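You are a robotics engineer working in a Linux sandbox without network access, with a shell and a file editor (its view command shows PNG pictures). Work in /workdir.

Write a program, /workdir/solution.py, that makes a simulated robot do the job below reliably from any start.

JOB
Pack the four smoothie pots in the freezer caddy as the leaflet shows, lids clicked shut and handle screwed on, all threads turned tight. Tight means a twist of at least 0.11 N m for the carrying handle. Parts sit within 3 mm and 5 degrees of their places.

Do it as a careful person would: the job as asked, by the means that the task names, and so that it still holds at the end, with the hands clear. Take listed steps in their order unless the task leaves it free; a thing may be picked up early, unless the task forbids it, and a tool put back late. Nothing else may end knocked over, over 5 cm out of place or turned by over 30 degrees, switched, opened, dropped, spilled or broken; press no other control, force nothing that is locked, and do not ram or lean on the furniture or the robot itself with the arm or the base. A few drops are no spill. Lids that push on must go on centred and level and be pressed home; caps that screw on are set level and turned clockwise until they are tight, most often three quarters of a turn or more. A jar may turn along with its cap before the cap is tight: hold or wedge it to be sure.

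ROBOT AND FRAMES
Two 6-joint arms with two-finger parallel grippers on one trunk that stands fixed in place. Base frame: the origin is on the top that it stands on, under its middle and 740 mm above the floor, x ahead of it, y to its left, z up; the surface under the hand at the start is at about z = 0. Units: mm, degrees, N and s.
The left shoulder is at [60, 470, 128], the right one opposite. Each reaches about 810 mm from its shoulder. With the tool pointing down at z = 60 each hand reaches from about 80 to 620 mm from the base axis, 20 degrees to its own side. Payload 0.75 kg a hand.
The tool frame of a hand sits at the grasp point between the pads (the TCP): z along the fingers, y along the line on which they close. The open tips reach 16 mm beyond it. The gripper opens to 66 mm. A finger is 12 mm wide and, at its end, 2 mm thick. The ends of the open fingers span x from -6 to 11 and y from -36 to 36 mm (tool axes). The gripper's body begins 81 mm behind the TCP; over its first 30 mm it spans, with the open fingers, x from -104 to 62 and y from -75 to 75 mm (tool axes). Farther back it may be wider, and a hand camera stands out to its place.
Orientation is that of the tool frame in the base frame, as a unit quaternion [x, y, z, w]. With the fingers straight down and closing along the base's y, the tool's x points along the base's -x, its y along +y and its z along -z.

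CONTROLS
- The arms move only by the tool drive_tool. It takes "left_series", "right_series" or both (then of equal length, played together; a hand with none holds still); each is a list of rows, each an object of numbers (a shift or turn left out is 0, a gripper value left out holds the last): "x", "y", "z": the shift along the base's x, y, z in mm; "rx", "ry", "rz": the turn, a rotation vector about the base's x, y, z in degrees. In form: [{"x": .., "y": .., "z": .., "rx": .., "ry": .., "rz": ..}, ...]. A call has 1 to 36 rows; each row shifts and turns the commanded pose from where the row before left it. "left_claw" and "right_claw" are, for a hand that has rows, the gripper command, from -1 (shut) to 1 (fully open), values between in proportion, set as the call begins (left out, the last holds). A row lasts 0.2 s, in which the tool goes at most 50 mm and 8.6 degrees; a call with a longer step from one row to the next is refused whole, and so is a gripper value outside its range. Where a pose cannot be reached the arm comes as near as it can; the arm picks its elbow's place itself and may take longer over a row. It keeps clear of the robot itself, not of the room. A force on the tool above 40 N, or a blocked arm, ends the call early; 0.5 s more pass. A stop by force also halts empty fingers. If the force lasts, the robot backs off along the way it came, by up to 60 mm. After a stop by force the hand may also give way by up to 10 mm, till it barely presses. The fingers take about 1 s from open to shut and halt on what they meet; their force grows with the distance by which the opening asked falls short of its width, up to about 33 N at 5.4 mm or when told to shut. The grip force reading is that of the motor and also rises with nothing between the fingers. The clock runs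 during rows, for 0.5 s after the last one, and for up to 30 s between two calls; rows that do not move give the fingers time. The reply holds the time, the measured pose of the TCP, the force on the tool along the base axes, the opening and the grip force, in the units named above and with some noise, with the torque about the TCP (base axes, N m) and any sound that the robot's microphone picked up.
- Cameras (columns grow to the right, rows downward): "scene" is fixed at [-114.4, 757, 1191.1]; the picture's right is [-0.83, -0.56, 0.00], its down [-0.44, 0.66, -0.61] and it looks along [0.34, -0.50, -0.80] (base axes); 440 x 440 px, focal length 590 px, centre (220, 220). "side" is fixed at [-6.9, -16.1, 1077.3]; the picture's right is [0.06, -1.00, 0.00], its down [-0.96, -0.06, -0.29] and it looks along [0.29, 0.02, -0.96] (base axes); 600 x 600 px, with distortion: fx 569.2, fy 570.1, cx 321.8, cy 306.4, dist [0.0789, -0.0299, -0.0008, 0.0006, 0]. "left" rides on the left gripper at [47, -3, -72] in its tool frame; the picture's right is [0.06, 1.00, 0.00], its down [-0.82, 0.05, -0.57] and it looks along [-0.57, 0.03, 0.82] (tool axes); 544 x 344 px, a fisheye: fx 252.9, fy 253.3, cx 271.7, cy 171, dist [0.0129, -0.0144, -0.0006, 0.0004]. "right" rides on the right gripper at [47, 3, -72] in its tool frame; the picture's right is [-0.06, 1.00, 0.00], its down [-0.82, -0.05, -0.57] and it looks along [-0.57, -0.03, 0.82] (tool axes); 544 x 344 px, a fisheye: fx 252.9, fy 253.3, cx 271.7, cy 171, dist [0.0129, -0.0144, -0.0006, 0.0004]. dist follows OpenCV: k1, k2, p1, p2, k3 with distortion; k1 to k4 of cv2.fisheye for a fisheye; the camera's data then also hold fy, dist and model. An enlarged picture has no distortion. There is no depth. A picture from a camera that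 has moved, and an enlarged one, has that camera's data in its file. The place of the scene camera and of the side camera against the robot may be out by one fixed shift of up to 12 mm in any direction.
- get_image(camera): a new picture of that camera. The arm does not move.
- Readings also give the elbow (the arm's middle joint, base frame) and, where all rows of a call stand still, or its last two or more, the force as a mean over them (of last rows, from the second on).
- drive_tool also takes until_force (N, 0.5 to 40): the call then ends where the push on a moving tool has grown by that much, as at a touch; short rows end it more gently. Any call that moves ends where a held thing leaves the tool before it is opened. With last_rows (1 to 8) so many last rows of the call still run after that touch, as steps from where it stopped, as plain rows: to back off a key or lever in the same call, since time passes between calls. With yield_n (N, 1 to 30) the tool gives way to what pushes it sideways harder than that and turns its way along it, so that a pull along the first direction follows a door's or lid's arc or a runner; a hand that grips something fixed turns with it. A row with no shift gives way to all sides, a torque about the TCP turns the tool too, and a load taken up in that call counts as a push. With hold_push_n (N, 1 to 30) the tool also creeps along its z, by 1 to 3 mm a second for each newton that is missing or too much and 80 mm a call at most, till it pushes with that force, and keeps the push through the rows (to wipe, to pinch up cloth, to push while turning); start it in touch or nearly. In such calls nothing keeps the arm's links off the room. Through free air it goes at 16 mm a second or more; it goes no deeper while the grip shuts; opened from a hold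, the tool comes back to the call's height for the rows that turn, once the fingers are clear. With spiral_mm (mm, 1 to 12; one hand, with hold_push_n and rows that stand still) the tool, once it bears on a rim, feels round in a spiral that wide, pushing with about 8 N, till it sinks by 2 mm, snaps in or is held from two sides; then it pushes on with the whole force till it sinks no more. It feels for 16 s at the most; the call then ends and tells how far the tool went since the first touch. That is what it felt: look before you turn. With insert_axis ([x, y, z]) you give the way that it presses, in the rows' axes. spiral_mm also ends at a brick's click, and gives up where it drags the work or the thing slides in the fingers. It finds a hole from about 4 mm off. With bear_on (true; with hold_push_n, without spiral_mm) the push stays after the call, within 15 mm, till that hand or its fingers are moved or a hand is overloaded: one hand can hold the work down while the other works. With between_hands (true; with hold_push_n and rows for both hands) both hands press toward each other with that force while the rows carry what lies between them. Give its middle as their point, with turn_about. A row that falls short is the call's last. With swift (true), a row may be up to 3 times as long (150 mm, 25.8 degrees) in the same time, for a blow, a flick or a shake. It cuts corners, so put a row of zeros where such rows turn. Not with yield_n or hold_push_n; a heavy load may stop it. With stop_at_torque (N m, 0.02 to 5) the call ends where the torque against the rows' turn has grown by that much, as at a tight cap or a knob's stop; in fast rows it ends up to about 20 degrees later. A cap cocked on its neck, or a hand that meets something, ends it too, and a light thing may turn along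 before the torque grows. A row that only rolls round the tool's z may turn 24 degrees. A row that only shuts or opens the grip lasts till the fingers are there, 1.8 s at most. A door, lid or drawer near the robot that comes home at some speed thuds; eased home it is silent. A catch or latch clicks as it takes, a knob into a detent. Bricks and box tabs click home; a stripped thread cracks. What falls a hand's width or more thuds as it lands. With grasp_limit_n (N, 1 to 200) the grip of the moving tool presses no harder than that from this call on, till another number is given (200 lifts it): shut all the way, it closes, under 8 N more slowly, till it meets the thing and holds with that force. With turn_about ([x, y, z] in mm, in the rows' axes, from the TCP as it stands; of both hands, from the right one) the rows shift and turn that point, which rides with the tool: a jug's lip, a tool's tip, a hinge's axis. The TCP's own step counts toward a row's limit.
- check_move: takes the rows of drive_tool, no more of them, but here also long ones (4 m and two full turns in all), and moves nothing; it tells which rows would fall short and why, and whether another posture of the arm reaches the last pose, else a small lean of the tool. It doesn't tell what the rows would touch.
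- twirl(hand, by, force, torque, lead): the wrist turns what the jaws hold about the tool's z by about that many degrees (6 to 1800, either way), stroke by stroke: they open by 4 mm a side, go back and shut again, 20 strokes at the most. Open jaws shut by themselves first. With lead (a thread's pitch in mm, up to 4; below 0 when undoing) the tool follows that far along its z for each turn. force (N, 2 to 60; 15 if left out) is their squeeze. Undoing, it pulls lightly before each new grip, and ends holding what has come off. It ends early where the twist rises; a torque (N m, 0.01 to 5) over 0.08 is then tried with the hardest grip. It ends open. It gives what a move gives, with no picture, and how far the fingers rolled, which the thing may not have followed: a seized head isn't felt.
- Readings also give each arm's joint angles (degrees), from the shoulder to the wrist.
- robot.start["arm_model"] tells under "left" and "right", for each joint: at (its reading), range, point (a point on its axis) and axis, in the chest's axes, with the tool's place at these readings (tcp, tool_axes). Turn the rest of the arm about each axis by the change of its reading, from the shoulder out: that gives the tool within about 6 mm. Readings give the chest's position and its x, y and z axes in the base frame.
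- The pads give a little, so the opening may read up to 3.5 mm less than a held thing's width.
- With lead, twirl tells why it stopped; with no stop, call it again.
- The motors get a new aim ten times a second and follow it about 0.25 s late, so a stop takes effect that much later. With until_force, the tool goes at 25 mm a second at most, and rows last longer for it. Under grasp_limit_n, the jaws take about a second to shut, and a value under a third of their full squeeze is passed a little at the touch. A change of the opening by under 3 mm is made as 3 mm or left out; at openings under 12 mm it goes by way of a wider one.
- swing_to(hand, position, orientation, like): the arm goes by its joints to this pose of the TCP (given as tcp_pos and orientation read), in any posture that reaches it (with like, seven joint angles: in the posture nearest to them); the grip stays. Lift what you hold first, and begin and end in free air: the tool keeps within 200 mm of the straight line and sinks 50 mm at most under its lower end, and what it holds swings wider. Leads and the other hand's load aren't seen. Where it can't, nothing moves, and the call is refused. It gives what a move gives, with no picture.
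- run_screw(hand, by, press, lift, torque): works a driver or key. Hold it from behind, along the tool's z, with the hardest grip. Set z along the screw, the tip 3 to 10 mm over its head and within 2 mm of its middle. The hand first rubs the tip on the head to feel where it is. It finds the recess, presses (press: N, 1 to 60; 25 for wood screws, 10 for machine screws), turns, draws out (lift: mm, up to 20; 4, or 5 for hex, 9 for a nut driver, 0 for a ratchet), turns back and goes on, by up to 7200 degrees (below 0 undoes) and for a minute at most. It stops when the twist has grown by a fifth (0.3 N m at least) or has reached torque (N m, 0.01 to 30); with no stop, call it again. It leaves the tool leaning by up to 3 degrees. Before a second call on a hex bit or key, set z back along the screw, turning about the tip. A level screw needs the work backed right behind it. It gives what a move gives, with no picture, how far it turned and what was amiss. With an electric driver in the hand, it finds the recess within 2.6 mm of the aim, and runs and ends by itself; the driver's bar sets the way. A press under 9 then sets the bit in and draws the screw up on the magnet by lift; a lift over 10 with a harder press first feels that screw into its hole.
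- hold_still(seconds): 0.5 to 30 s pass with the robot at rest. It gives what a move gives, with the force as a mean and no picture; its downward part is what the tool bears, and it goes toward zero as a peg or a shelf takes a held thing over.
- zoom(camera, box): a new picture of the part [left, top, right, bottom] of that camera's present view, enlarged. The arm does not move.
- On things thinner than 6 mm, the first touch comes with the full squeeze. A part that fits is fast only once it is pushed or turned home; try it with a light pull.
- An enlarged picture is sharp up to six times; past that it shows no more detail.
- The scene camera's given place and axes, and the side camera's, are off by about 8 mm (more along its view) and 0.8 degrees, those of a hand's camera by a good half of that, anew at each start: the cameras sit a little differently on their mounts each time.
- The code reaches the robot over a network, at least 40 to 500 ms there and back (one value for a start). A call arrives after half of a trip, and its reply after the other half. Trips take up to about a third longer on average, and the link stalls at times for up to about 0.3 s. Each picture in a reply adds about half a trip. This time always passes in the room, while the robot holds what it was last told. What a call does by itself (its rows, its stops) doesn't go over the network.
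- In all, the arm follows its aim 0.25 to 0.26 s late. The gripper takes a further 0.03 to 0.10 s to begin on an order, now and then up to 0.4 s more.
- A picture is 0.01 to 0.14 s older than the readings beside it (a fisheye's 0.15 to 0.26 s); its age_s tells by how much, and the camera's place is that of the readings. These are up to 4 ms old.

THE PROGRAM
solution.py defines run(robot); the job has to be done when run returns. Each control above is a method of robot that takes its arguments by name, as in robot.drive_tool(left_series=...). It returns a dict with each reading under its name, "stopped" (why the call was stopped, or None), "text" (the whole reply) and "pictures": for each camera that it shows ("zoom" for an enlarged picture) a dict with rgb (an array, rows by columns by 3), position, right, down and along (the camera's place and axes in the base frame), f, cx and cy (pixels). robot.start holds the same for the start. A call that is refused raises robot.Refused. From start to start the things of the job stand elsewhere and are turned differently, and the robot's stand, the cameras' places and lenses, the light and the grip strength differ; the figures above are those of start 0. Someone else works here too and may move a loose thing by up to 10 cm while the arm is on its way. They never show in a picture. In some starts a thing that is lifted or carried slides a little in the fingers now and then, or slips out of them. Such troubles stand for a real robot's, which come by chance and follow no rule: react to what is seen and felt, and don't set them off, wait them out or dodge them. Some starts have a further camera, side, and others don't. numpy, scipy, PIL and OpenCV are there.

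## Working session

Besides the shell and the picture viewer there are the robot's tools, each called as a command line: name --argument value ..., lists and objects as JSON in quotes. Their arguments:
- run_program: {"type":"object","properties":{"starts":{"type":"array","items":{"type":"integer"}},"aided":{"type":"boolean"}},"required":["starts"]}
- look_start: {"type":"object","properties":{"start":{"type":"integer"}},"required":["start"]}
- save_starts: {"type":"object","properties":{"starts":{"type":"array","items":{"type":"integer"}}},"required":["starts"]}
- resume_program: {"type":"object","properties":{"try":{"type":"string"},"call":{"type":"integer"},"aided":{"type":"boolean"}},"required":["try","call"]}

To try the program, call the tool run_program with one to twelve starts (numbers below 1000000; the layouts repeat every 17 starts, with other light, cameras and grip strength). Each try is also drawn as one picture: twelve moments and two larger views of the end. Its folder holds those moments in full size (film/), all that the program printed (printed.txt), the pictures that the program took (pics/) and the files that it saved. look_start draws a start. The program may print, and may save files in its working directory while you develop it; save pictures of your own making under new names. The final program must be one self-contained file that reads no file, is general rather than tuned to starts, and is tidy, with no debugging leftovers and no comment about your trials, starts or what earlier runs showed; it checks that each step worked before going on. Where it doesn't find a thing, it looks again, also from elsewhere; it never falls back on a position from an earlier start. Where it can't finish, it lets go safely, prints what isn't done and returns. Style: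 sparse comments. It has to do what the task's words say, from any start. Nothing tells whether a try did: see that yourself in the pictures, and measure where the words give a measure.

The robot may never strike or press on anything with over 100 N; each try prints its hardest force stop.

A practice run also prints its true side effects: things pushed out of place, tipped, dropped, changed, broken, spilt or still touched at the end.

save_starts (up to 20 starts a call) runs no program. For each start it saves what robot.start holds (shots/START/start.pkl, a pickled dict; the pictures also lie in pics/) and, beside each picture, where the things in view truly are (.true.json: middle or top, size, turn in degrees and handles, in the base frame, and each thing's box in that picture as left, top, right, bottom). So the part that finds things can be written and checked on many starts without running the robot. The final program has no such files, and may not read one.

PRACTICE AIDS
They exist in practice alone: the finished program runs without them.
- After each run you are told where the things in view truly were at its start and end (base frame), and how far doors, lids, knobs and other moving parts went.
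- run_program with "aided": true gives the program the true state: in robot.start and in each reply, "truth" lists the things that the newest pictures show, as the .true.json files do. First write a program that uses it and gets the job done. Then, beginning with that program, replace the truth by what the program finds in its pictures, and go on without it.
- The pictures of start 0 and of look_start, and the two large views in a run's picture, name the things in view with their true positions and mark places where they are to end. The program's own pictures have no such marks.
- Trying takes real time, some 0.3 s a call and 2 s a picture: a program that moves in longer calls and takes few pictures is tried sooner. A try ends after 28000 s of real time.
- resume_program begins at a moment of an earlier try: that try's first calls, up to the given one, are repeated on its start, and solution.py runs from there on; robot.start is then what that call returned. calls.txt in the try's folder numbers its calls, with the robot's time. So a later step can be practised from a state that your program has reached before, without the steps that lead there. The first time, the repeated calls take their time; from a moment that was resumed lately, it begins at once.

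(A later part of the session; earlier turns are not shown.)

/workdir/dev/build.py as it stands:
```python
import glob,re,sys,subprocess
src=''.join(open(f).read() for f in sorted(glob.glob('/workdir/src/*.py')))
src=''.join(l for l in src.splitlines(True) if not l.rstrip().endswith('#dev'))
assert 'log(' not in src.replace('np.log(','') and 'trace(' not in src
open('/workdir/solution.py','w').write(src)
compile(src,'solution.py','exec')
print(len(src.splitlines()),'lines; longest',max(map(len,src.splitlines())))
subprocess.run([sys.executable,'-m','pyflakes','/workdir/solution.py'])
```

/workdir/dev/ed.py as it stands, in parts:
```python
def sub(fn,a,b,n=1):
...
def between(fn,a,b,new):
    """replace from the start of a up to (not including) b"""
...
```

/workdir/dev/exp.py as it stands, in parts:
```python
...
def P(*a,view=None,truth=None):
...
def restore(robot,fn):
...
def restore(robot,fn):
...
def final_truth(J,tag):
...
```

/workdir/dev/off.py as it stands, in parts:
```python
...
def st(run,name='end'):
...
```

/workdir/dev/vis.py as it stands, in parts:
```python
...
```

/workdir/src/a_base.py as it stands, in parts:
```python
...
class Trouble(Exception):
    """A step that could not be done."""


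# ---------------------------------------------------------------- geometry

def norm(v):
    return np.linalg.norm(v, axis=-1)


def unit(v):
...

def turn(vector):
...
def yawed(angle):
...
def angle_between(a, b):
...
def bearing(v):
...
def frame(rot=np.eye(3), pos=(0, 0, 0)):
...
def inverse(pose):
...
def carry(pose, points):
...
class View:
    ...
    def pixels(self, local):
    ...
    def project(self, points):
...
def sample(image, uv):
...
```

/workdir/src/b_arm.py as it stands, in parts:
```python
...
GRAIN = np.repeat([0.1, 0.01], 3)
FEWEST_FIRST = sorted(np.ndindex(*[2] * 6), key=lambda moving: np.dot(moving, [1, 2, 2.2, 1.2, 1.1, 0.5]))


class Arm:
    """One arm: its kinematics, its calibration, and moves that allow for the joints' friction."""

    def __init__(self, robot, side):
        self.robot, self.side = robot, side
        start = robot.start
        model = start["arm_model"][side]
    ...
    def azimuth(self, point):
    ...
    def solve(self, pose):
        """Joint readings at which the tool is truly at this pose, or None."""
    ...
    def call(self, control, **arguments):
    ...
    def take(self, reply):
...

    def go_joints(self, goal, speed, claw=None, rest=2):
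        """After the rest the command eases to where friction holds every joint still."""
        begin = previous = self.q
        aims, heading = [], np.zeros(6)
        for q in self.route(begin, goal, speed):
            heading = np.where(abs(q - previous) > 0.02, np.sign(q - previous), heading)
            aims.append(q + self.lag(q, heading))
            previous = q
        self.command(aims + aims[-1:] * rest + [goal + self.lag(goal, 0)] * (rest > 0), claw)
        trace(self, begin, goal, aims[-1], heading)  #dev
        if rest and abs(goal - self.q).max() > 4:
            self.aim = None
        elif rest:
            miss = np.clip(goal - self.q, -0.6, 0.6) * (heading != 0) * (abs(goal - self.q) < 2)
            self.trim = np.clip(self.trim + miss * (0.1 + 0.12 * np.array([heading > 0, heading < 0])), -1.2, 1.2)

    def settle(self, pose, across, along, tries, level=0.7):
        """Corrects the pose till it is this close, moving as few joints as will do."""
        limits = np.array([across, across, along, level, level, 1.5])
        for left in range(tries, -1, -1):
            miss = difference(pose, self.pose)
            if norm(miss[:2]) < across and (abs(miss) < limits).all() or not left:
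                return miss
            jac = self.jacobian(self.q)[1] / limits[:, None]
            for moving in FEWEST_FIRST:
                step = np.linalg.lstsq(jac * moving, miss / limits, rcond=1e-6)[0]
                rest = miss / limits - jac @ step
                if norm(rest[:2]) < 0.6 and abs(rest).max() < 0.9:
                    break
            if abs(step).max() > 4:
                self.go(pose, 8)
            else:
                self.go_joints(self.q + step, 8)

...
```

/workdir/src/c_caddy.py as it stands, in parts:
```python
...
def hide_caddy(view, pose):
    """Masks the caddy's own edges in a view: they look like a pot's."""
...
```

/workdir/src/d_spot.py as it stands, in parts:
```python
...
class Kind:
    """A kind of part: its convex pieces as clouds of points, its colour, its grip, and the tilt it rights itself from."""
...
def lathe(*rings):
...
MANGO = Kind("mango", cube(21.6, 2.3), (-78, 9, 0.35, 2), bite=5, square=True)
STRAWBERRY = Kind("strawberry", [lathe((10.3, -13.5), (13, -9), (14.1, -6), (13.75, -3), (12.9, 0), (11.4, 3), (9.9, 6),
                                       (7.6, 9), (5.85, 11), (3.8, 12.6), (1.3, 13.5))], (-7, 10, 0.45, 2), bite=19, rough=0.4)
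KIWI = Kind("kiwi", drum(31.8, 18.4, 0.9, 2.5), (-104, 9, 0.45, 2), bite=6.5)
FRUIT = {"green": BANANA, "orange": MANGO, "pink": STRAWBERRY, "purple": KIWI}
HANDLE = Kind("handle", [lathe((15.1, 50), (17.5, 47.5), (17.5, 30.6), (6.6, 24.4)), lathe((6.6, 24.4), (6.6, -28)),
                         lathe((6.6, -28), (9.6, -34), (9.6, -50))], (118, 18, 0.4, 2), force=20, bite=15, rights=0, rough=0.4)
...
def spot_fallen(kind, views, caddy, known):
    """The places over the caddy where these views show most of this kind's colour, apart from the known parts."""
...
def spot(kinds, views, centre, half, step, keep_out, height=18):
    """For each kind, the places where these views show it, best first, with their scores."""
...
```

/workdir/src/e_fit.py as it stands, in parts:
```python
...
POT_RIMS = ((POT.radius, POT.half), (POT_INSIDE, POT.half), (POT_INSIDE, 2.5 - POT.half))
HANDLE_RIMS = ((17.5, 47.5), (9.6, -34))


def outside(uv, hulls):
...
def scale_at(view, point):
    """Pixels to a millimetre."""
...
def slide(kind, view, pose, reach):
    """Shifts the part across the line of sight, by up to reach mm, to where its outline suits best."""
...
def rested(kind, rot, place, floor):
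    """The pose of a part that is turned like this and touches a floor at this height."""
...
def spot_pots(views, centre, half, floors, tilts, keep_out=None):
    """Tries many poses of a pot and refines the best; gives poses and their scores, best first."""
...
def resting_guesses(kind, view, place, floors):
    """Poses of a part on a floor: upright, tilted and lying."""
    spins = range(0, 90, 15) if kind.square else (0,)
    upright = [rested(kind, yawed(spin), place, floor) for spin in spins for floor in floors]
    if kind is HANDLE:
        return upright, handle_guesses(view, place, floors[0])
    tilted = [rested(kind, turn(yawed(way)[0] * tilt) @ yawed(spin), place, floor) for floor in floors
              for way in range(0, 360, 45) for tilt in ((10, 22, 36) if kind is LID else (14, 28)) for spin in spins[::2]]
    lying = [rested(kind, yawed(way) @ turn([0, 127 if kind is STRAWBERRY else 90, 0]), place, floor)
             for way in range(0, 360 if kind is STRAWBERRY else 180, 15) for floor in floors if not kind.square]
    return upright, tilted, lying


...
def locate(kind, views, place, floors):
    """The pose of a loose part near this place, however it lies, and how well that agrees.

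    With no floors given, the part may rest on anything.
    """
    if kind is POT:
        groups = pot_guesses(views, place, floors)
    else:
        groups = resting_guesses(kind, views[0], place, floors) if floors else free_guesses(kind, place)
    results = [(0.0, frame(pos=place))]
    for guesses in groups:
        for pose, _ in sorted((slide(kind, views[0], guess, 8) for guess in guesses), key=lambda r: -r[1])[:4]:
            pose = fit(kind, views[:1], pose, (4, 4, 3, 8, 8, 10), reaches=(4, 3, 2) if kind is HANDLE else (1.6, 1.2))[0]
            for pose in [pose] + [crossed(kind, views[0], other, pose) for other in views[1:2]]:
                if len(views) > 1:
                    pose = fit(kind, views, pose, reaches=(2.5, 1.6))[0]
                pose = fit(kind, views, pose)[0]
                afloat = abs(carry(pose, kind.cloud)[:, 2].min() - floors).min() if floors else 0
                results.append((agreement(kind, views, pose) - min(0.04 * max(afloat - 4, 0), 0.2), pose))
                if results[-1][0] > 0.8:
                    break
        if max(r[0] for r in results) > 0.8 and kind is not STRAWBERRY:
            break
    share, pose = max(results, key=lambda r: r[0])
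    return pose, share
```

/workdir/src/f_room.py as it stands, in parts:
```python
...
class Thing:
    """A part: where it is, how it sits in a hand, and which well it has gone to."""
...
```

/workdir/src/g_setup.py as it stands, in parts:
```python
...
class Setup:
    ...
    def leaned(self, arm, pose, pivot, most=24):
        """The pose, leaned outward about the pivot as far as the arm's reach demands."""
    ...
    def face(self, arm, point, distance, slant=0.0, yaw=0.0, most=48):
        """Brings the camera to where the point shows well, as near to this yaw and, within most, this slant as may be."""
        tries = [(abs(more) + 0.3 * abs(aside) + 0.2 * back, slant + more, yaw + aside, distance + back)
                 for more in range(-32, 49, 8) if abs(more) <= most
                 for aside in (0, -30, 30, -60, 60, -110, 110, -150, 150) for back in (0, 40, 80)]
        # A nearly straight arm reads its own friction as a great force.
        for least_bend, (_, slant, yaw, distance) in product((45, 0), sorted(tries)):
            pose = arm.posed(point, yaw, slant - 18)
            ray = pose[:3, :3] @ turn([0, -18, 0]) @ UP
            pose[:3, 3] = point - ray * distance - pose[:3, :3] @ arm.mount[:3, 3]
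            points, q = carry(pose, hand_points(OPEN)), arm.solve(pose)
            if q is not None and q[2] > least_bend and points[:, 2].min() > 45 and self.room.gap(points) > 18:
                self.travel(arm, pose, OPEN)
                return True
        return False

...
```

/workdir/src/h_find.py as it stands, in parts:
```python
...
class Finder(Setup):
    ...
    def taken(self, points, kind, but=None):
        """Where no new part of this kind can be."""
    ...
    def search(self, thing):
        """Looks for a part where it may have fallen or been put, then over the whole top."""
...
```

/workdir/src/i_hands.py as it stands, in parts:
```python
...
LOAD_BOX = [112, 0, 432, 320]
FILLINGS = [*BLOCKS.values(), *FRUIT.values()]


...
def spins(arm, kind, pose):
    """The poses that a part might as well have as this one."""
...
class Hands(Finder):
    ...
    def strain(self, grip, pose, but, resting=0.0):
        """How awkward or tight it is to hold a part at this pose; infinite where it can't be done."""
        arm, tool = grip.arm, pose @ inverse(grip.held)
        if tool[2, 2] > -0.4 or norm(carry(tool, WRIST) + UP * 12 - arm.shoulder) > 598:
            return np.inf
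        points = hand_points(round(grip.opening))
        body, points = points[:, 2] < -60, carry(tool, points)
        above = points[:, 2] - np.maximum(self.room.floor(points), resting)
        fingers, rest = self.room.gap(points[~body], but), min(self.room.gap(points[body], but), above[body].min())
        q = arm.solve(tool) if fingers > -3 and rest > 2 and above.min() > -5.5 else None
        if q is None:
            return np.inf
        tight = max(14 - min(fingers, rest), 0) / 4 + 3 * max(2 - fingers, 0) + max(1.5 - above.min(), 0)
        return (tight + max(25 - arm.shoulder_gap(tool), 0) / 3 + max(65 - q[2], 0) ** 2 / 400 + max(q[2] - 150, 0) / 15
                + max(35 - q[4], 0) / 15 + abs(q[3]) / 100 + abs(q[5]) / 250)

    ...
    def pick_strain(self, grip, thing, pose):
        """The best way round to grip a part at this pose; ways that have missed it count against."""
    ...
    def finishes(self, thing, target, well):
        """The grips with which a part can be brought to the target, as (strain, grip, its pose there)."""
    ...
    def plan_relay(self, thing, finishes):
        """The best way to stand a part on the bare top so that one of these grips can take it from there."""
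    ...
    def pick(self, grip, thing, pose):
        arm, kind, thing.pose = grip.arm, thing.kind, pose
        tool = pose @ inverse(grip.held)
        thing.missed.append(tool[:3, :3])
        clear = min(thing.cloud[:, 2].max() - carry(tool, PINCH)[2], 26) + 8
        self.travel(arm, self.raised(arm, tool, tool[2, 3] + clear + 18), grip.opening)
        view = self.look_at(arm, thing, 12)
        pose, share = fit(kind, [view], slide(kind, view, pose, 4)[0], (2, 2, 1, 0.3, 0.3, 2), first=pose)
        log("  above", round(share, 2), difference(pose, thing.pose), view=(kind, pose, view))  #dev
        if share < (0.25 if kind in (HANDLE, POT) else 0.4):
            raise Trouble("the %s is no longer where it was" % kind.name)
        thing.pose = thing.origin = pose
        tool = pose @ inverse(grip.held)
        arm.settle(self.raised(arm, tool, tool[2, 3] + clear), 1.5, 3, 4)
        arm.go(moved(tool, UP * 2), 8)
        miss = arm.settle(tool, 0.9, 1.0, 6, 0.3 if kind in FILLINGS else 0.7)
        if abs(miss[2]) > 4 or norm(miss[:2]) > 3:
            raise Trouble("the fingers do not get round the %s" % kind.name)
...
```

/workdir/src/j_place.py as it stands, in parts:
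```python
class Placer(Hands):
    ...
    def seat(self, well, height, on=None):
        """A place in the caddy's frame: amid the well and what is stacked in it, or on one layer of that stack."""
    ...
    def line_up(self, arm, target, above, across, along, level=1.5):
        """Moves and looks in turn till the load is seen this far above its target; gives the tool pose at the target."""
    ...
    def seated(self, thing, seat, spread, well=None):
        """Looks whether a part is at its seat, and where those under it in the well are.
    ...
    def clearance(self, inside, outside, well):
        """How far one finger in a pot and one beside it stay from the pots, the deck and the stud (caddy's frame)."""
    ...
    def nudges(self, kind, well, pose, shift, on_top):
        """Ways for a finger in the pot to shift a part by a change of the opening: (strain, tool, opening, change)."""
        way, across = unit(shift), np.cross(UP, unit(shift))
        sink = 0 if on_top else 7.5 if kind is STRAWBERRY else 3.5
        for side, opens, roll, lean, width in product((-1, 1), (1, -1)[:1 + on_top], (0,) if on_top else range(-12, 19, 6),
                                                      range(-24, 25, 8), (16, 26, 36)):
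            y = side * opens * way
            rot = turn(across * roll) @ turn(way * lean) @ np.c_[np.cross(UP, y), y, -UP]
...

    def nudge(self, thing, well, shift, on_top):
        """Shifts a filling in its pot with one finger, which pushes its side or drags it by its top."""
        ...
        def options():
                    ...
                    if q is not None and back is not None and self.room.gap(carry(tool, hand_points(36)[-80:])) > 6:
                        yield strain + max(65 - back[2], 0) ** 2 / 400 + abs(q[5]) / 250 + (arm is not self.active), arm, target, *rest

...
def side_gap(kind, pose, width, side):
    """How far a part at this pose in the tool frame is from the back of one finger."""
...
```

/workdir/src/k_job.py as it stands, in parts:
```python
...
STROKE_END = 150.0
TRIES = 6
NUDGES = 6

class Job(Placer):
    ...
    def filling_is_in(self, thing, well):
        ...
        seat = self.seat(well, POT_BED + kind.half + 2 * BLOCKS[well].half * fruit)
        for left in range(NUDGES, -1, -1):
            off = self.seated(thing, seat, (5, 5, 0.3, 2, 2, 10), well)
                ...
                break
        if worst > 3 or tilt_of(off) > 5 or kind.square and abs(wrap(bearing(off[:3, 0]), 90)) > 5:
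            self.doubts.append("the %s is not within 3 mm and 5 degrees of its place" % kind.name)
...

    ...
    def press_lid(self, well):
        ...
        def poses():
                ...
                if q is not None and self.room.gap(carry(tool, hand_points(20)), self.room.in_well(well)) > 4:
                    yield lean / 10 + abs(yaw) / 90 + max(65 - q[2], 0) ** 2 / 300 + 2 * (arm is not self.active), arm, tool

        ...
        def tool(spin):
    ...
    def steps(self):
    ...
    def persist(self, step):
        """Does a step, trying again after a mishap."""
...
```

```bash
cd /workdir && grep -h "seated mango" runs/03[5-9]_*/out.txt runs/04[014]_*/out.txt | sed 's/.*yaw \([-0-9.]*\).*/\1/' | tr '\n' ' '; echo; python - <<'EOF'
import numpy as np,glob,re,collections
np.set_printoptions(precision=1,suppress=True,linewidth=200)
R=collections.defaultdict(list)
for f in sorted(glob.glob('runs/04[14]_*/out.txt')):
    first=False
    for l in open(f):
        if 'STEP' in l: first=True; k=l.split()[4]
        if ' seated ' in l and first and 'pot' not in l and 'lid' not in l and 'handle' not in l:
            first=False; v=np.array(re.findall(r'[-\d.]+(?:e[-+]\d+)?',l.split('[')[1].split(']')[0]),float); lean=int(re.search(r'(left|right) (-?\d+)',l).group(2))
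            R['block' if 'block' in l else k].append((abs(lean),np.hypot(*v[:2])))
for k,v in R.items():
    v=np.array(v); print(k,[(int(a),(v[:,0]==a).sum(),v[v[:,0]==a,1].mean().round(1),v[v[:,0]==a,1].max().round(1)) for a in np.unique(v[:,0])])
EOF
grep -h "out of the left arm's reach" -B6 runs/044_*/out.txt | cut -c1-170
```

```text
-1.8 0.8 -0.5 1.7 -0.3 0.1 -1.8 0.3 -0.1 -0.4 -0.5 0.8 0.9 0.4 -0.6 0.6 -0.5 0.2 0.1 0.8 -0.9 0.4 -1.0 0.0 0.1 0.2 0.5 0.0 -0.5 0.2 -0.0 0.3 0.5 -0.0 0.3 -0.9 -0.2 0.2 -1.3 0.8 -0.4 -1.4 -0.3 
block [(0, np.int64(47), np.float64(1.1), np.float64(3.7)), (8, np.int64(19), np.float64(1.6), np.float64(3.6)), (16, np.int64(17), np.float64(1.1), np.float64(4.1)), (24, np.int64(4), np.float64(1.1), np.float64(3.6)), (32, np.int64(2), np.float64(1.2), np.float64(1.3)), (40, np.int64(3), np.float64(0.7), np.float64(1.1))]
banana [(0, np.int64(5), np.float64(0.9), np.float64(1.2)), (8, np.int64(2), np.float64(0.4), np.float64(0.5)), (16, np.int64(9), np.float64(1.2), np.float64(2.8)), (32, np.int64(4), np.float64(0.7), np.float64(1.1)), (40, np.int64(3), np.float64(1.4), np.float64(1.9))]
mango [(0, np.int64(14), np.float64(1.0), np.float64(2.8)), (8, np.int64(2), np.float64(0.6), np.float64(0.8)), (16, np.int64(5), np.float64(1.2), np.float64(1.7)), (24, np.int64(2), np.float64(1.3), np.float64(1.4))]
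strawberry [(0, np.int64(13), np.float64(2.8), np.float64(7.2)), (8, np.int64(5), np.float64(1.2), np.float64(3.0)), (24, np.int64(5), np.float64(1.7), np.float64(3.1))]
kiwi [(0, np.int64(14), np.float64(1.0), np.float64(2.8)), (8, np.int64(9), np.float64(1.1), np.float64(4.0))]
 868   press 18 [ 0.99  0.92 -1.42] [ 1.3 -7.5 22.1] ['snap']
 869 === STEP 20 lid on the purple pot t=1392 real 1472
 871   inspect lid 0.97 [207.03 335.28  11.12] tilt 10.4 #158
 873   inspect lid 0.59 [207.95 333.84  11.6 ] tilt 11.2 #159
 873 plan lid direct 2.7942067182429513 ('left', 24) relay inf False
 876   above 0.91 [ 0.07  0.59  0.06 -0.08  0.09 -0.77] #160
 877 TROUBLE a pose is out of the left arm's reach
```

```bash
cd /workdir && cp -r src src_bak3 && cd dev && python - <<'EOF'
from ed import *
# elbow penalty
sub('b_arm','''FEWEST_FIRST = sorted(np.ndindex(*[2] * 6), key=lambda moving: np.dot(moving, [1, 2, 2.2, 1.2, 1.1, 0.5]))
''','''FEWEST_FIRST = sorted(np.ndindex(*[2] * 6), key=lambda moving: np.dot(moving, [1, 2, 2.2, 1.2, 1.1, 0.5]))
# With the elbow bent less than this, the arm reads its own friction as a great force.
LEAST_BEND = 47.0


def stretch(q):
    """The cost of working with a nearly straight arm."""
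    return max(65 - q[2], 0) ** 2 / 400 + max(LEAST_BEND - q[2], 0) / 2
''')
sub('i_hands','max(65 - q[2], 0) ** 2 / 400 + max(q[2] - 150, 0) / 15','stretch(q) + max(q[2] - 150, 0) / 15')
sub('j_place','max(65 - back[2], 0) ** 2 / 400','stretch(back)')
sub('k_job','max(65 - q[2], 0) ** 2 / 300','1.5 * stretch(q)')
sub('g_setup','''        # A nearly straight arm reads its own friction as a great force.
        for least_bend, (_, slant, yaw, distance) in product((45, 0), sorted(tries)):''','''        for least_bend, (_, slant, yaw, distance) in product((LEAST_BEND, 0), sorted(tries)):''')
# false stops
sub('b_arm','''    def go_joints(self, goal, speed, claw=None, rest=2):
        """After the rest the command eases to where friction holds every joint still."""
''','''    def go_joints(self, goal, speed, claw=None, rest=2):
        """Moves to these joint readings; goes on after a force stop that a nearly straight arm has brought about."""
        for left in (3, 2, 1, 0):
            try:
                return self.follow(goal, speed, claw, rest)
            except Trouble as trouble:
                if not left or "passed its limit" not in str(trouble) or self.q[2] > LEAST_BEND or self.blocked():
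                    raise

    def blocked(self):
        return self.force[2] > 17

    def follow(self, goal, speed, claw, rest):
        """After the rest the command eases to where friction holds every joint still."""
''')
sub('b_arm','''            if norm(miss[:2]) < across and (abs(miss) < limits).all() or not left:
''','''            if norm(miss[:2]) < across and (abs(miss) < limits).all() or not left or miss[2] < -1 and self.blocked():
''')
sub('i_hands','if share < (0.25 if kind in (HANDLE, POT) else 0.4):','if share < (0.45 if len(thing.missed) < 3 else 0.25):')
sub('j_place','range(-12, 19, 6)','range(-12, 13, 6)')
between('k_job','''        for left in range(NUDGES, -1, -1):''','''        if worst > 3 or''','''        pushed = None
        for count in range(NUDGES + 1):
            off = self.seated(thing, seat, (5, 5, 0.3, 2, 2, 10), well)
            if off is None:
                return False
            at = (seat @ off)[:2, 3]
            layers = np.array(stack[2:] + [at])
            worst = norm(np.array(stack) - layers[:, None]).max()
            slip, shift = np.r_[layers[0] - at, 0], np.r_[np.mean(stack[:2], 0) - layers.mean(0), 0]
            log("  stack", round(worst, 1), np.array(stack[1:] + [at]).ravel() - np.tile(stack[0], len(stack)))  #dev
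            if worst < min(1.9 + 0.15 * count, 2.5) or count == NUDGES:
                break
            in_vain, pushed = pushed is not None and (at - pushed[0]) @ pushed[1] < 0.7, None
            if norm(slip) > (1.2 if kind is STRAWBERRY else 2.2) or fruit and norm(shift) < 1:
                slip = slip * (abs(slip) == abs(slip).max()) if kind.square else slip
                if not in_vain and self.nudge(thing, well, slip, False):
                    pushed = at, unit(slip[:2])
                    continue
                # This makes room for the finger beside the fruit.
                shift = slip
            if not self.nudge(thing, well, shift, True):
                break
''')
sub('k_job','NUDGES = 6','NUDGES = 9')
sub('k_job','TRIES = 6','TRIES = 8')
EOF
sed -n 72,104p ../src/k_job.py; cat ed.py; python - <<'EOF'
from off import *
J=st((44,113),'s03')
pot=[t for t in J.room.things if t.kind is POT and not t.well]
pot=min(pot,key=lambda t:norm(t.at[:2]-(323,121))); pot.pose=frame(pos=(380.8,126.2,38.2)); pot.measured=True
fin=J.finishes(pot,J.seat('orange',45),'orange')
for s,g,p in fin: 
    print(round(s,1),g.arm.side,g.lean,g.arm.solve(p@inverse(g.held)).round(), round(J.pick_strain(g,pot,pot.pose)[0],1))
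print(J.plan_relay(pot,fin)[0])
EOF
```

```text
    def filling_is_in(self, thing, well):
        """Looks for the part in its pot, and nudges it till the stack is centred. A block slides with what is pressed on it."""
        kind, fruit, stack = thing.kind, thing.kind is FRUIT[well], self.centres[well]
        seat = self.seat(well, POT_BED + kind.half + 2 * BLOCKS[well].half * fruit)
        pushed = None
        for count in range(NUDGES + 1):
            off = self.seated(thing, seat, (5, 5, 0.3, 2, 2, 10), well)
            if off is None:
                return False
            at = (seat @ off)[:2, 3]
            layers = np.array(stack[2:] + [at])
            worst = norm(np.array(stack) - layers[:, None]).max()
            slip, shift = np.r_[layers[0] - at, 0], np.r_[np.mean(stack[:2], 0) - layers.mean(0), 0]
            log("  stack", round(worst, 1), np.array(stack[1:] + [at]).ravel() - np.tile(stack[0], len(stack)))  #dev
            if worst < min(1.9 + 0.15 * count, 2.5) or count == NUDGES:
                break
            in_vain, pushed = pushed is not None and (at - pushed[0]) @ pushed[1] < 0.7, None
            if norm(slip) > (1.2 if kind is STRAWBERRY else 2.2) or fruit and norm(shift) < 1:
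                slip = slip * (abs(slip) == abs(slip).max()) if kind.square else slip
                if not in_vain and self.nudge(thing, well, slip, False):
                    pushed = at, unit(slip[:2])
                    continue
                # This makes room for the finger beside the fruit.
                shift = slip
            if not self.nudge(thing, well, shift, True):
                break
        if worst > 3 or tilt_of(off) > 5 or kind.square and abs(wrap(bearing(off[:3, 0]), 90)) > 5:
            self.doubts.append("the %s is not within 3 mm and 5 degrees of its place" % kind.name)
        stack.append(at)
        return True

    def put_lid(self, lid, well):
        arm, target = self.fetch(lid, self.seat(well, LID_SHUT + 2.5, 1), well)
def sub(fn,a,b,n=1):
    fn='/workdir/src/'+fn+'.py'
    s=open(fn).read(); assert s.count(a)>=1,(fn,a); assert n==0 or s.count(a)==n,(fn,a,s.count(a)); open(fn,'w').write(s.replace(a,b))
def between(fn,a,b,new):
    """replace from the start of a up to (not including) b"""
    fn='/workdir/src/'+fn+'.py'
    s=open(fn).read(); assert s.count(a)==1,(fn,a,s.count(a)); i=s.index(a); j=len(s) if b is None else s.index(b,i+1); open(fn,'w').write(s[:i]+new+s[j:])
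0.0 right 0 [46. 37. 65.  2. 79. -2.] inf
0.7 right 8 [46. 31. 76.  2. 66. -2.] inf
1.0 right -8 [ 49.  41.  59.  -5.  86. -58.] inf
1.4 right 16 [46. 26. 86.  2. 53. -2.] inf
1.9 right -16 [39. 36. 69. 19. 76. 87.] inf
2.0 right 24 [46. 22. 95.  2. 41. -2.] inf
2.7 right -24 [37. 30. 81. 27. 63. 98.] inf
3.2 right 32 [ 46.  19. 103.   2.  28.  -2.] 0.8
4.2 right 40 [ 34.  23.  99.  52.  43. -87.] 0.5
4.7 left 32 [ 55.  48.  50.  14.  53. -28.] 0.7
5.1 right 48 [  29.   31.   90.   58.   62. -109.] 0.8
5.2 left 40 [ 50.  50.  49.  33.  57. -61.] 0.9
7.2 left 48 [ 69.  48.  57. -49.  51.  75.] 1.0
9.7 left -24 [ 55.  54.  37.   9.  66. 156.] 0.4
11.5 left 24 [58. 54. 36. -1. 66.  2.] 0.0
1.0977583757102165
```

```bash
cd /workdir && cat > solution.py <<'EOF'
import sys; sys.path.insert(0,'/workdir/dev')
from exp import *
def run(robot):
    J,i=restore(robot,'/workdir/runs/044_start106/s13.pkl')
    for a in J.arms: a.take(robot.start); a.aim=None
    k=[t for t in J.room.things if t.kind is KIWI][0]
    k.pose=J.room.caddy@J.seat('purple',49); J.active=J.arms[1]
    J.persist(list(J.steps())[13][1]); final_truth(J,'FIN'); P('end',J.doubts)
EOF
sed -n 778,788p runs/044_start106/calls.txt
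```

```text
778 1317.2 s drive_tool
779 1317.7 s zoom
780 1319.6 s drive_tool
781 1320.6 s drive_tool
782 1321.6 s drive_tool
783 1322.6 s drive_tool
784 1324.7 s drive_tool
785 1329.8 s drive_tool
786 1330.3 s zoom
787 1335.8 s drive_tool
788 1337.8 s drive_tool
```

resume_program --try "044_start106" --call 785 --aided true

```text
start 106: the program ran to its end; ended at 1405 s after 49 calls; force stops 0; side effects: none; picture: runs/045_start106/film.png
truly, at the start (base frame, mm): freezer caddy middle [348.0, 15.0, 24.0], turned -4.0 degrees; freezer pot middle [411.0, 297.0, 39.0], turned 166.0 degrees; frozen spinach block middle [234.0, -350.0, 19.0], turned 39.0 degrees; banana chunk middle [353.0, -224.0, 20.0], turned 101.0 degrees; freezer pot middle [390.0, 180.0, 39.0], turned -90.0 degrees; frozen carrot block middle [427.0, -261.0, 17.0], turned 173.0 degrees; mango cube middle [170.0, -166.0, 16.0], turned -144.0 degrees; freezer pot middle [316.0, 252.0, 39.0], turned 5.0 degrees; frozen raspberry block middle [170.0, -243.0, 16.0], turned 98.0 degrees; hulled strawberry middle [350.0, -274.0, 22.0], turned 66.0 degrees; freezer pot middle [300.0, 180.0, 39.0], turned -90.0 degrees; frozen blueberry block middle [409.0, -368.0, 17.0], turned -78.0 degrees; kiwi chunk middle [277.0, -183.0, 17.0], turned 156.0 degrees; pot lid middle [300.0, 360.0, 14.0], turned -90.0 degrees; pot lid middle [18.0, 254.0, 6.0], turned 15.0 degrees; pot lid middle [210.0, 270.0, 14.0], turned -90.0 degrees
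truly, at the end (base frame, mm): freezer caddy middle [348.0, 15.0, 24.0], turned -4.0 degrees; freezer pot middle [388.0, -32.0, 45.0], turned 93.0 degrees; frozen spinach block middle [309.0, 61.0, 29.0], turned 68.0 degrees; banana chunk middle [309.0, 63.0, 52.0], turned 84.0 degrees; freezer pot middle [395.0, 56.0, 45.0], turned -39.0 degrees; frozen carrot block middle [395.0, 56.0, 29.0], turned 111.0 degrees; mango cube middle [395.0, 56.0, 51.0], turned -94.0 degrees; freezer pot middle [301.0, -25.0, 45.0], turned -16.0 degrees; frozen raspberry block middle [300.0, -24.0, 29.0], turned 62.0 degrees; hulled strawberry middle [301.0, -24.0, 54.0], turned 97.0 degrees; freezer pot middle [308.0, 62.0, 45.0], turned -85.0 degrees; frozen blueberry block middle [388.0, -32.0, 29.0], turned -10.0 degrees; kiwi chunk middle [388.0, -33.0, 49.0], turned 155.0 degrees; pot lid middle [300.0, 360.0, 14.0], turned -90.0 degrees; pot lid middle [18.0, 254.0, 6.0], turned 15.0 degrees; pot lid middle [210.0, 270.0, 14.0], turned -90.0 degrees
```

```bash
cd /workdir && grep -v "FIN\|caddy \|under" runs/045_start106/out.txt | cut -c1-150
```

```text
 735   seated kiwi 0.65 [-3.39  1.96  0.14] tilt 0.1 yaw -0.2 right None TRUE [-3.62  1.44 -0.3 ] #1
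 735   stack 4.6 [ 0.28 -0.03 -1.89  0.96 -3.72  2.21]
 735   nudge kiwi [ 1.83 -1.25  0.  ] side 9.7 right 16 -1 1 z [-0.17  0.12 -0.98]
 738   lined up [ 0.5  -0.21  0.62 -0.33 -0.03  0.18] [51.61 43.72 49.72 10.96 86.63  0.42]
 750   lined up [-0.1  -0.59  0.45  0.5   0.36 -0.01] [52.02 44.62 50.87 10.57 84.94  0.26]
 752   beside -0.2564456424649406 [-0.07  0.57  0.32  0.03 -0.15 -0.09]
 761   seated kiwi 0.59 [-1.58  0.33  0.12] tilt 0.1 yaw -1.1 right None TRUE [-1.55  0.58 -0.3 ] #2
 761   stack 2.4 [ 0.28 -0.03 -1.91  0.89 -1.91  0.58]
 761   nudge kiwi [ 2.05 -0.75  0.  ] on top 0.7 right 36 -1 1 z [ 0.05  0.13 -0.99]
 766   lined up [ 0.49 -0.26 -1.27 -0.   -0.08 -0.02] [ 55.14  34.74  64.79   0.58  72.96 -10.09]
 771   lined up [-0.11 -0.64 -1.14  0.14 -0.08  0.  ] [ 55.13  36.03  65.4    0.58  71.14 -10.09]
 773   pressed [-0.99 -1.3  -2.09 -0.2   0.13 -0.05] [-1.23 -1.83 -4.92 -0.26  0.18 -0.02] [6.  9.3 7.5]
 775   dragged [-0.48  0.65  0.48] 38.4 [-0.1  1.1  1.9]
 780   seated kiwi 0.69 [-0.82 -1.33  0.15] tilt 0.1 yaw 0.3 right None TRUE [-0.42 -1.34 -0.3 ] #3
 780   stack 1.8 [ 0.28 -0.03 -0.79  0.16 -1.16 -1.08]
 781 end []
```

```bash
cd /workdir && python dev/build.py && awk 'length>120{c++} END{print c}' solution.py && awk 'length>124{print FILENAME":"FNR": "$0}' src/*.py | grep -v "#dev" | cut -c5-
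```

```text
Traceback (most recent call last):
  File "/workdir/dev/build.py", line 4, in <module>
    assert 'log(' not in src.replace('np.log(','') and 'trace(' not in src
           ^^^^^^^^^^^^^^^^^^^^^^^^^^^^^^^^^^^^^^^^^^^^^^^^^^^^^^^^^^^^^^^
AssertionError
```

```bash
cd /workdir && grep -n "log(\|trace(" src/*.py | grep -v "#dev" | cut -c1-160; awk 'length>120{print FILENAME":"FNR": "$0}' src/*.py | grep -v "#dev" | cut -c5-
```

```text
src/a_base.py:120:    log = np.log(rgb.astype(np.float32) + 8)
src/a_base.py:134:        brightness = np.log(self.rgb[..., 1:2].astype(np.float32) + 8)
src/d_spot.py:80:    image = np.log(view.rgb[..., 2].astype(np.float32) + 20)
src/i_hands.py:63:            return sum(np.trace((spun @ inverse(grip.held))[:3, :3] @ rot.T) > 2.7 for rot in thing.missed)
b_arm.py:90:         q = np.array([-self.sign * bearing(wrist), angle_between(wrist, UP) - lift - CRANK, lift + bend + CRANK, 0, 0, 0])
b_arm.py:178:                 self.take(self.call("swing_to", hand=self.side, position=pose[:3, 3].tolist(), like=np.insert(aim, 2, 0).tolist(),
c_caddy.py:93:     cv2.polylines(view.free, [view.project(carry(pose, curve)).astype(np.int32) for curve in curves], True, 0, max(width, 2))
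d_spot.py:6:     """A kind of part: its convex pieces as clouds of points, its colour, its grip, and the tilt it rights itself from."""
d_spot.py:38:                                        (7.6, 9), (5.85, 11), (3.8, 12.6), (1.3, 13.5))], (-7, 10, 0.45, 2), bite=19, rough=0.4)
d_spot.py:42:                          lathe((6.6, -28), (9.6, -34), (9.6, -50))], (118, 18, 0.4, 2), force=20, bite=15, rights=0, rough=0.4)
d_spot.py:112:         like = cv2.GaussianBlur(like.astype(np.float32), (0, 0), 0.5 * kind.radius * scale_at(view, caddy[:3, 3] + 55 * UP))
e_fit.py:42:         shown = outside(at, [uv for piece, (_, uv) in zip(kind.pieces, hulls) if piece[:, 2].min() > z - 1e-6 and kind is HANDLE])
e_fit.py:49:     weights = {POT: (0.5, 0.5, 2), HANDLE: (0.7, 0.7, 1.5), LID: (1, 1, 1.2), BANANA: (1, 1, 1.2)}.get(kind, (1, 1, 0.5))
e_fit.py:85:             edge, good = find_edges(image, view.free, uv, normals, max(reach * scale, 2), 0.003 if kind is POT else 0.008,
e_fit.py:162:     facing, end, view = max(((end * pose[:3, 2] @ unit(view.pose[:3, 3] - pose[:3, 3] - end * kind.half * pose[:3, 2]), end, view)
e_fit.py:179:     inner, outer = sample(view.tones, view.project(carry(pose, [arc * radius + UP * POT.half for radius in (21, 29.5)])))
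e_fit.py:202:     return cv2.GaussianBlur(np.stack([(gy * gy - gx * gx).sum(2) * weight, -2 * (gx * gy).sum(2) * weight], -1), (0, 0), blur)
e_fit.py:212:     uv = view.pixels(np.float32(places[:, None] + np.concatenate(curves) @ np.stack([sides, np.cross(axes, sides), axes], 1)))
e_fit.py:262:               for way in range(0, 360, 45) for tilt in ((10, 22, 36) if kind is LID else (14, 28)) for spin in spins[::2]]
e_fit.py:271:     return [[frame(turn(yawed(way)[0] * tilt) @ yawed(spin), place) for tilt in tilts for way in range(0, 360, 24 if tilt else 360)
e_fit.py:295:             pose = fit(kind, views[:1], pose, (4, 4, 3, 8, 8, 10), reaches=(4, 3, 2) if kind is HANDLE else (1.6, 1.2))[0]
g_setup.py:68:             arm.go(pose, 35 if across else 25 if rise > 0 else 18, claw if across or pose is goal else None, 2 * (pose is goal))
g_setup.py:76:         """Brings the camera to where the point shows well, as near to this yaw and, within most, this slant as may be."""
g_setup.py:128:         hidden = [thing.cloud for thing in self.room.things if thing.kind is not POT and (thing.well or thing.held is not None)]
h_find.py:35:         found = spot([HANDLE, LID, *BLOCKS.values(), *FRUIT.values()], views, MIDDLE, SPAN, 3.0, lambda at: self.taken(at, None))
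h_find.py:36:         room.things = [Thing(kind, place) for kind, places in found.items() for place, _ in places[:4 if kind is LID else 1]]
h_find.py:124:             found = spot_pots([hide_caddy(view, room.caddy) for view in views], centre, 130, range(14, 44, 2), range(0, 91, 5),
h_find.py:127:         return [found for found in spot_fallen(thing.kind, views, room.caddy, [other.cloud for other in known]) if found[1] > 0.3]
i_hands.py:99:                     return sum(abs(norm(place[:2] - g.arm.shoulder[:2]) - 400) for g in (grip, final)) + 0.2 * norm(place - thing.at)
i_hands.py:109:                             poses = [rested(kind, yawed(grip.arm.azimuth(place) + way) @ tipped, place, 0) for way in range(0, 360, 30)]
i_hands.py:193:                     for pivot in ((0,) if kind in FILLINGS else (-12, -6, 0, 6, 12)) for down in (0, 1.5, 3, 4.5, 6, 8, 10)]
j_place.py:15:         """One look at the caddy and any load; gives the tool pose that puts the load, or else the tool, at the target."""
j_place.py:25:         """Moves and looks in turn till the load is seen this far above its target; gives the tool pose at the target."""
j_place.py:61:             pose, share = fit(under.kind, [view], slide(under.kind, view, first, reach)[0], (3, 3, 0.1, 0.1, 0.1, 1), first=first)
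j_place.py:76:         walls = norm(outside[:, None, :2] - [stack[1] for name, stack in self.centres.items() if name in WELLS]) - POT.radius
j_place.py:85:         for side, opens, roll, lean, width in product((-1, 1), (1, -1)[:1 + on_top], (0,) if on_top else range(-12, 13, 6),
j_place.py:97:                     tool[:3, 3] += way * (side_gap(kind, inverse(tool) @ pose, width, side) / np.cos(np.radians(roll)) - a)
j_place.py:100:                 room = min(self.clearance(inside + tool[:3, 3] + t * way, outside + tool[:3, 3] - t * way, well) for t in (0, stroke))
j_place.py:131:         goal = self.line_up(arm, target @ frame(pos=-UP * short), 0, 1.1 if on_top else 0.7, 1.5) @ frame(pos=UP * short)
k_job.py:73:         """Looks for the part in its pot, and nudges it till the stack is centred. A block slides with what is pressed on it."""
k_job.py:190:             return self.leaned(arm, frame(pose[:3, :3], pose[:3, 3] - pose[:3, :3] @ held[:3, 3]), handle.at + UP * 35, 4)
```

```bash
cd /workdir/dev && sed -i "s/and 'trace(' not in src/and 'trace(' not in src.replace('np.trace(','')/" build.py && python - <<'EOF'
from ed import *
sub('a_base','''    log = np.log(rgb.astype(np.float32) + 8)
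    return np.stack([log[..., 0] - log[..., 1], log[..., 2] - log[..., 1]], -1)''','''    levels = np.log(rgb.astype(np.float32) + 8)
    return np.stack([levels[..., 0] - levels[..., 1], levels[..., 2] - levels[..., 1]], -1)''')
sub('b_arm','''        q = np.array([-self.sign * bearing(wrist), angle_between(wrist, UP) - lift - CRANK, lift + bend + CRANK, 0, 0, 0])
''','''        q = np.zeros(6)
        q[:3] = -self.sign * bearing(wrist), angle_between(wrist, UP) - lift - CRANK, lift + bend + CRANK
''')
sub('b_arm','''                self.take(self.call("swing_to", hand=self.side, position=pose[:3, 3].tolist(), like=np.insert(aim, 2, 0).tolist(),
                                    orientation=Rotation.from_matrix(pose[:3, :3]).as_quat().tolist()))
''','''                self.take(self.call("swing_to", hand=self.side, position=pose[:3, 3].tolist(),
                                    orientation=Rotation.from_matrix(pose[:3, :3]).as_quat().tolist(),
                                    like=np.insert(aim, 2, 0).tolist()))
''')
sub('c_caddy','''    cv2.polylines(view.free, [view.project(carry(pose, curve)).astype(np.int32) for curve in curves], True, 0, max(width, 2))
''','''    lines = [view.project(carry(pose, curve)).astype(np.int32) for curve in curves]
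    cv2.polylines(view.free, lines, True, 0, max(width, 2))
''')
sub('d_spot','''"""A kind of part: its convex pieces as clouds of points, its colour, its grip, and the tilt it rights itself from."""''','''"""A kind of part: its convex pieces as point clouds, its colour, its grip, the tilt it rights itself from."""''')
sub('d_spot','''STRAWBERRY = Kind("strawberry", [lathe((10.3, -13.5), (13, -9), (14.1, -6), (13.75, -3), (12.9, 0), (11.4, 3), (9.9, 6),
                                       (7.6, 9), (5.85, 11), (3.8, 12.6), (1.3, 13.5))], (-7, 10, 0.45, 2), bite=19, rough=0.4)''','''STRAWBERRY = Kind("strawberry", [lathe((10.3, -13.5), (13, -9), (14.1, -6), (13.75, -3), (12.9, 0), (11.4, 3),
                                       (9.9, 6), (7.6, 9), (5.85, 11), (3.8, 12.6), (1.3, 13.5))],
                  (-7, 10, 0.45, 2), bite=19, rough=0.4)''')
sub('d_spot','''(9.6, -50))], (118, 18, 0.4, 2), force=20''','''(9.6, -50))],
              (118, 18, 0.4, 2), force=20''')
sub('d_spot','''        like = cv2.GaussianBlur(like.astype(np.float32), (0, 0), 0.5 * kind.radius * scale_at(view, caddy[:3, 3] + 55 * UP))
''','''        blur = 0.5 * kind.radius * scale_at(view, caddy[:3, 3] + 55 * UP)
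        like = cv2.GaussianBlur(like.astype(np.float32), (0, 0), blur)
''')
sub('e_fit','''        shown = outside(at, [uv for piece, (_, uv) in zip(kind.pieces, hulls) if piece[:, 2].min() > z - 1e-6 and kind is HANDLE])
''','''        shown = outside(at, [uv for piece, (_, uv) in zip(kind.pieces, hulls)
                             if piece[:, 2].min() > z - 1e-6 and kind is HANDLE])
''')
sub('e_fit','''    weights = {POT: (0.5, 0.5, 2), HANDLE: (0.7, 0.7, 1.5), LID: (1, 1, 1.2), BANANA: (1, 1, 1.2)}.get(kind, (1, 1, 0.5))
''','''    weights = EDGE_WEIGHTS.get(kind, (1, 1, 0.5))
''')
sub('e_fit','''HANDLE_RIMS = ((17.5, 47.5), (9.6, -34))
''','''HANDLE_RIMS = ((17.5, 47.5), (9.6, -34))
EDGE_WEIGHTS = {POT: (0.5, 0.5, 2), HANDLE: (0.7, 0.7, 1.5), LID: (1, 1, 1.2), BANANA: (1, 1, 1.2)}
''')
sub('e_fit','''max(reach * scale, 2), 0.003 if kind is POT else 0.008,
                                    max(0.9, reach * scale / 8))''','''max(reach * scale, 2),
                                    0.003 if kind is POT else 0.008, max(0.9, reach * scale / 8))''')
sub('e_fit','''    facing, end, view = max(((end * pose[:3, 2] @ unit(view.pose[:3, 3] - pose[:3, 3] - end * kind.half * pose[:3, 2]), end, view)
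''','''    axis = pose[:3, 2]
    facing, end, view = max(((end * axis @ unit(view.pose[:3, 3] - pose[:3, 3] - end * kind.half * axis), end, view)
''')
sub('e_fit','''    inner, outer = sample(view.tones, view.project(carry(pose, [arc * radius + UP * POT.half for radius in (21, 29.5)])))
''','''    arcs = carry(pose, [arc * radius + UP * POT.half for radius in (21, 29.5)])
    inner, outer = sample(view.tones, view.project(arcs))
''')
sub('e_fit','''    return cv2.GaussianBlur(np.stack([(gy * gy - gx * gx).sum(2) * weight, -2 * (gx * gy).sum(2) * weight], -1), (0, 0), blur)
''','''    field = np.stack([(gy * gy - gx * gx).sum(2) * weight, -2 * (gx * gy).sum(2) * weight], -1)
    return cv2.GaussianBlur(field, (0, 0), blur)
''')
sub('e_fit','''    uv = view.pixels(np.float32(places[:, None] + np.concatenate(curves) @ np.stack([sides, np.cross(axes, sides), axes], 1)))
''','''    frames = np.stack([sides, np.cross(axes, sides), axes], 1)
    uv = view.pixels(np.float32(places[:, None] + np.concatenate(curves) @ frames))
''')
sub('e_fit','''    tilted = [rested(kind, turn(yawed(way)[0] * tilt) @ yawed(spin), place, floor) for floor in floors
              for way in range(0, 360, 45) for tilt in ((10, 22, 36) if kind is LID else (14, 28)) for spin in spins[::2]]
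''','''    tilts = (10, 22, 36) if kind is LID else (14, 28)
    tilted = [rested(kind, turn(yawed(way)[0] * tilt) @ yawed(spin), place, floor)
              for floor, way, tilt, spin in product(floors, range(0, 360, 45), tilts, spins[::2])]
''')
sub('e_fit','''    return [[frame(turn(yawed(way)[0] * tilt) @ yawed(spin), place) for tilt in tilts for way in range(0, 360, 24 if tilt else 360)
             for spin in range(0, 90, 22 if kind.square else 90)] for tilts in bands[:2 if kind.square else 3]]
''','''    return [[frame(turn(yawed(way)[0] * tilt) @ yawed(spin), place) for tilt in tilts
             for way in range(0, 360, 24 if tilt else 360) for spin in range(0, 90, 22 if kind.square else 90)]
            for tilts in bands[:2 if kind.square else 3]]
''')
sub('e_fit','''            pose = fit(kind, views[:1], pose, (4, 4, 3, 8, 8, 10), reaches=(4, 3, 2) if kind is HANDLE else (1.6, 1.2))[0]
''','''            pose = fit(kind, views[:1], pose, (4, 4, 3, 8, 8, 10), reaches=reaches)[0]
''')
sub('e_fit','''    results = [(0.0, frame(pos=place))]
''','''    results, reaches = [(0.0, frame(pos=place))], (4, 3, 2) if kind is HANDLE else (1.6, 1.2)
''')
sub('g_setup','''            arm.go(pose, 35 if across else 25 if rise > 0 else 18, claw if across or pose is goal else None, 2 * (pose is goal))
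''','''            speed = 35 if across else 25 if rise > 0 else 18
            arm.go(pose, speed, claw if across or pose is goal else None, 2 * (pose is goal))
''')
sub('g_setup','''"""Brings the camera to where the point shows well, as near to this yaw and, within most, this slant as may be."""''','''"""Brings the camera to where the point shows well, near to this yaw and, within most, to this slant."""''')
sub('g_setup','''        hidden = [thing.cloud for thing in self.room.things if thing.kind is not POT and (thing.well or thing.held is not None)]
''','''        hidden = [thing.cloud for thing in self.room.things
                  if thing.kind is not POT and (thing.well or thing.held is not None)]
''')
sub('h_find','''        found = spot([HANDLE, LID, *BLOCKS.values(), *FRUIT.values()], views, MIDDLE, SPAN, 3.0, lambda at: self.taken(at, None))
        room.things = [Thing(kind, place) for kind, places in found.items() for place, _ in places[:4 if kind is LID else 1]]
''','''        found = spot([HANDLE, LID, *FILLINGS], views, MIDDLE, SPAN, 3.0, lambda at: self.taken(at, None))
        room.things = [Thing(kind, place) for kind, places in found.items()
                       for place, _ in places[:4 if kind is LID else 1]]
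''')
sub('i_hands','''FILLINGS = [*BLOCKS.values(), *FRUIT.values()]
''','')
sub('d_spot','''HANDLE = Kind(''','''FILLINGS = [*BLOCKS.values(), *FRUIT.values()]
HANDLE = Kind(''')
sub('h_find','''            found = spot_pots([hide_caddy(view, room.caddy) for view in views], centre, 130, range(14, 44, 2), range(0, 91, 5),
''','''            views = [hide_caddy(view, room.caddy) for view in views]
            found = spot_pots(views, centre, 130, range(14, 44, 2), range(0, 91, 5),
''')
sub('h_find','''        return [found for found in spot_fallen(thing.kind, views, room.caddy, [other.cloud for other in known]) if found[1] > 0.3]
''','''        found = spot_fallen(thing.kind, views, room.caddy, [other.cloud for other in known])
        return [(place, score) for place, score in found if score > 0.3]
''')
sub('i_hands','''                    return sum(abs(norm(place[:2] - g.arm.shoulder[:2]) - 400) for g in (grip, final)) + 0.2 * norm(place - thing.at)
''','''                    reaches = np.array([norm(place[:2] - each.arm.shoulder[:2]) for each in (grip, final)])
                    return abs(reaches - 400).sum() + 0.2 * norm(place - thing.at)
''')
sub('i_hands','''                            poses = [rested(kind, yawed(grip.arm.azimuth(place) + way) @ tipped, place, 0) for way in range(0, 360, 30)]
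''','''                            poses = [rested(kind, yawed(grip.arm.azimuth(place) + way) @ tipped, place, 0)
                                     for way in range(0, 360, 30)]
''')
sub('i_hands','''                    for pivot in ((0,) if kind in FILLINGS else (-12, -6, 0, 6, 12)) for down in (0, 1.5, 3, 4.5, 6, 8, 10)]
''','''                    for pivot in ((0,) if kind in FILLINGS else (-12, -6, 0, 6, 12))
                    for down in (0, 1.5, 3, 4.5, 6, 8, 10)]
''')
sub('j_place','''"""One look at the caddy and any load; gives the tool pose that puts the load, or else the tool, at the target."""''','''"""Looks at the caddy; gives the tool pose that puts the load, or else the tool, at the target."""''')
sub('j_place','''"""Moves and looks in turn till the load is seen this far above its target; gives the tool pose at the target."""''','''"""Moves and looks in turn till the load is this far above its target; gives the tool pose at the target."""''')
sub('j_place','''            pose, share = fit(under.kind, [view], slide(under.kind, view, first, reach)[0], (3, 3, 0.1, 0.1, 0.1, 1), first=first)
''','''            pose = slide(under.kind, view, first, reach)[0]
            pose, share = fit(under.kind, [view], pose, (3, 3, 0.1, 0.1, 0.1, 1), first=first)
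''')
sub('j_place','''        walls = norm(outside[:, None, :2] - [stack[1] for name, stack in self.centres.items() if name in WELLS]) - POT.radius
''','''        walls = norm(outside[:, None, :2] - [self.centres[name][1] for name in WELLS]) - POT.radius
''')
sub('j_place','''        for side, opens, roll, lean, width in product((-1, 1), (1, -1)[:1 + on_top], (0,) if on_top else range(-12, 13, 6),
                                                      range(-24, 25, 8), (16, 26, 36)):
''','''        senses, rolls = ((1, -1), (0,)) if on_top else ((1,), range(-12, 13, 6))
        for side, opens, roll, lean, width in product((-1, 1), senses, rolls, range(-24, 25, 8), (16, 26, 36)):
''')
sub('j_place','''                    tool[:3, 3] += way * (side_gap(kind, inverse(tool) @ pose, width, side) / np.cos(np.radians(roll)) - a)
''','''                    gap = side_gap(kind, inverse(tool) @ pose, width, side)
                    tool[:3, 3] += way * (gap / np.cos(np.radians(roll)) - a)
''')
sub('j_place','''                room = min(self.clearance(inside + tool[:3, 3] + t * way, outside + tool[:3, 3] - t * way, well) for t in (0, stroke))
''','''                room = min(self.clearance(inside + tool[:3, 3] + t * way, outside + tool[:3, 3] - t * way, well)
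                           for t in (0, stroke))
''')
sub('j_place','''        goal = self.line_up(arm, target @ frame(pos=-UP * short), 0, 1.1 if on_top else 0.7, 1.5) @ frame(pos=UP * short)
''','''        goal = self.line_up(arm, target @ frame(pos=-UP * short), 0, 1.1 if on_top else 0.7, 1.5)
        goal = goal @ frame(pos=UP * short)
''')
sub('k_job','''"""Looks for the part in its pot, and nudges it till the stack is centred. A block slides with what is pressed on it."""''','''"""Looks for the part in its pot and nudges it till the stack is centred. A block slides with its fruit."""''')
sub('k_job','''            return self.leaned(arm, frame(pose[:3, :3], pose[:3, 3] - pose[:3, :3] @ held[:3, 3]), handle.at + UP * 35, 4)
''','''            return self.leaned(arm, pose @ frame(pos=-held[:3, 3]), handle.at + UP * 35, 4)
''')
# numerical accidents count as mishaps
sub('a_base','''    """A step that could not be done."""

''','''    """A step that could not be done."""


# A fit to a poor picture can break down in any of these ways.
MISHAPS = (Trouble, ValueError, ArithmeticError, LookupError, cv2.error)

''')
sub('k_job','''            except Trouble as trouble:
                log("TROUBLE", trouble)  #dev
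''','''            except MISHAPS as trouble:
                log("TROUBLE", trouble if isinstance(trouble, Trouble) else __import__("traceback").format_exc())  #dev
''')
sub('k_job','''            except Trouble as trouble:
                print("While clearing''','''            except MISHAPS as trouble:
                print("While clearing''')
sub('k_job','''    except Trouble as trouble:
        print("Stopped''','''    except MISHAPS as trouble:
        print("Stopped''')
EOF
cd .. && python dev/build.py; awk 'length>120' solution.py; python -c "
import numpy as np; print(np.__version__, np.linalg.LinAlgError.__mro__)"; head -20 solution.py
```

```text
2226 lines; longest 120
2.3.5 (<class 'numpy.linalg.LinAlgError'>, <class 'ValueError'>, <class 'Exception'>, <class 'BaseException'>, <class 'object'>)
import re
import time
from functools import cached_property, lru_cache, partial
from itertools import product

import cv2
import numpy as np
from scipy import ndimage
from scipy.optimize import least_squares
from scipy.spatial.transform import Rotation

UP = np.array([0.0, 0.0, 1.0])
DOWN = np.diag([-1.0, 1.0, -1.0])
JOINTS = [0, 1, 3, 4, 5, 6]
OPEN = 66.0
TIP = 16.0
TAPER = 0.54
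FINGER_LINE = np.array([2.3, 0.0, 0.0])
python3.13: No module named pyflakes
```

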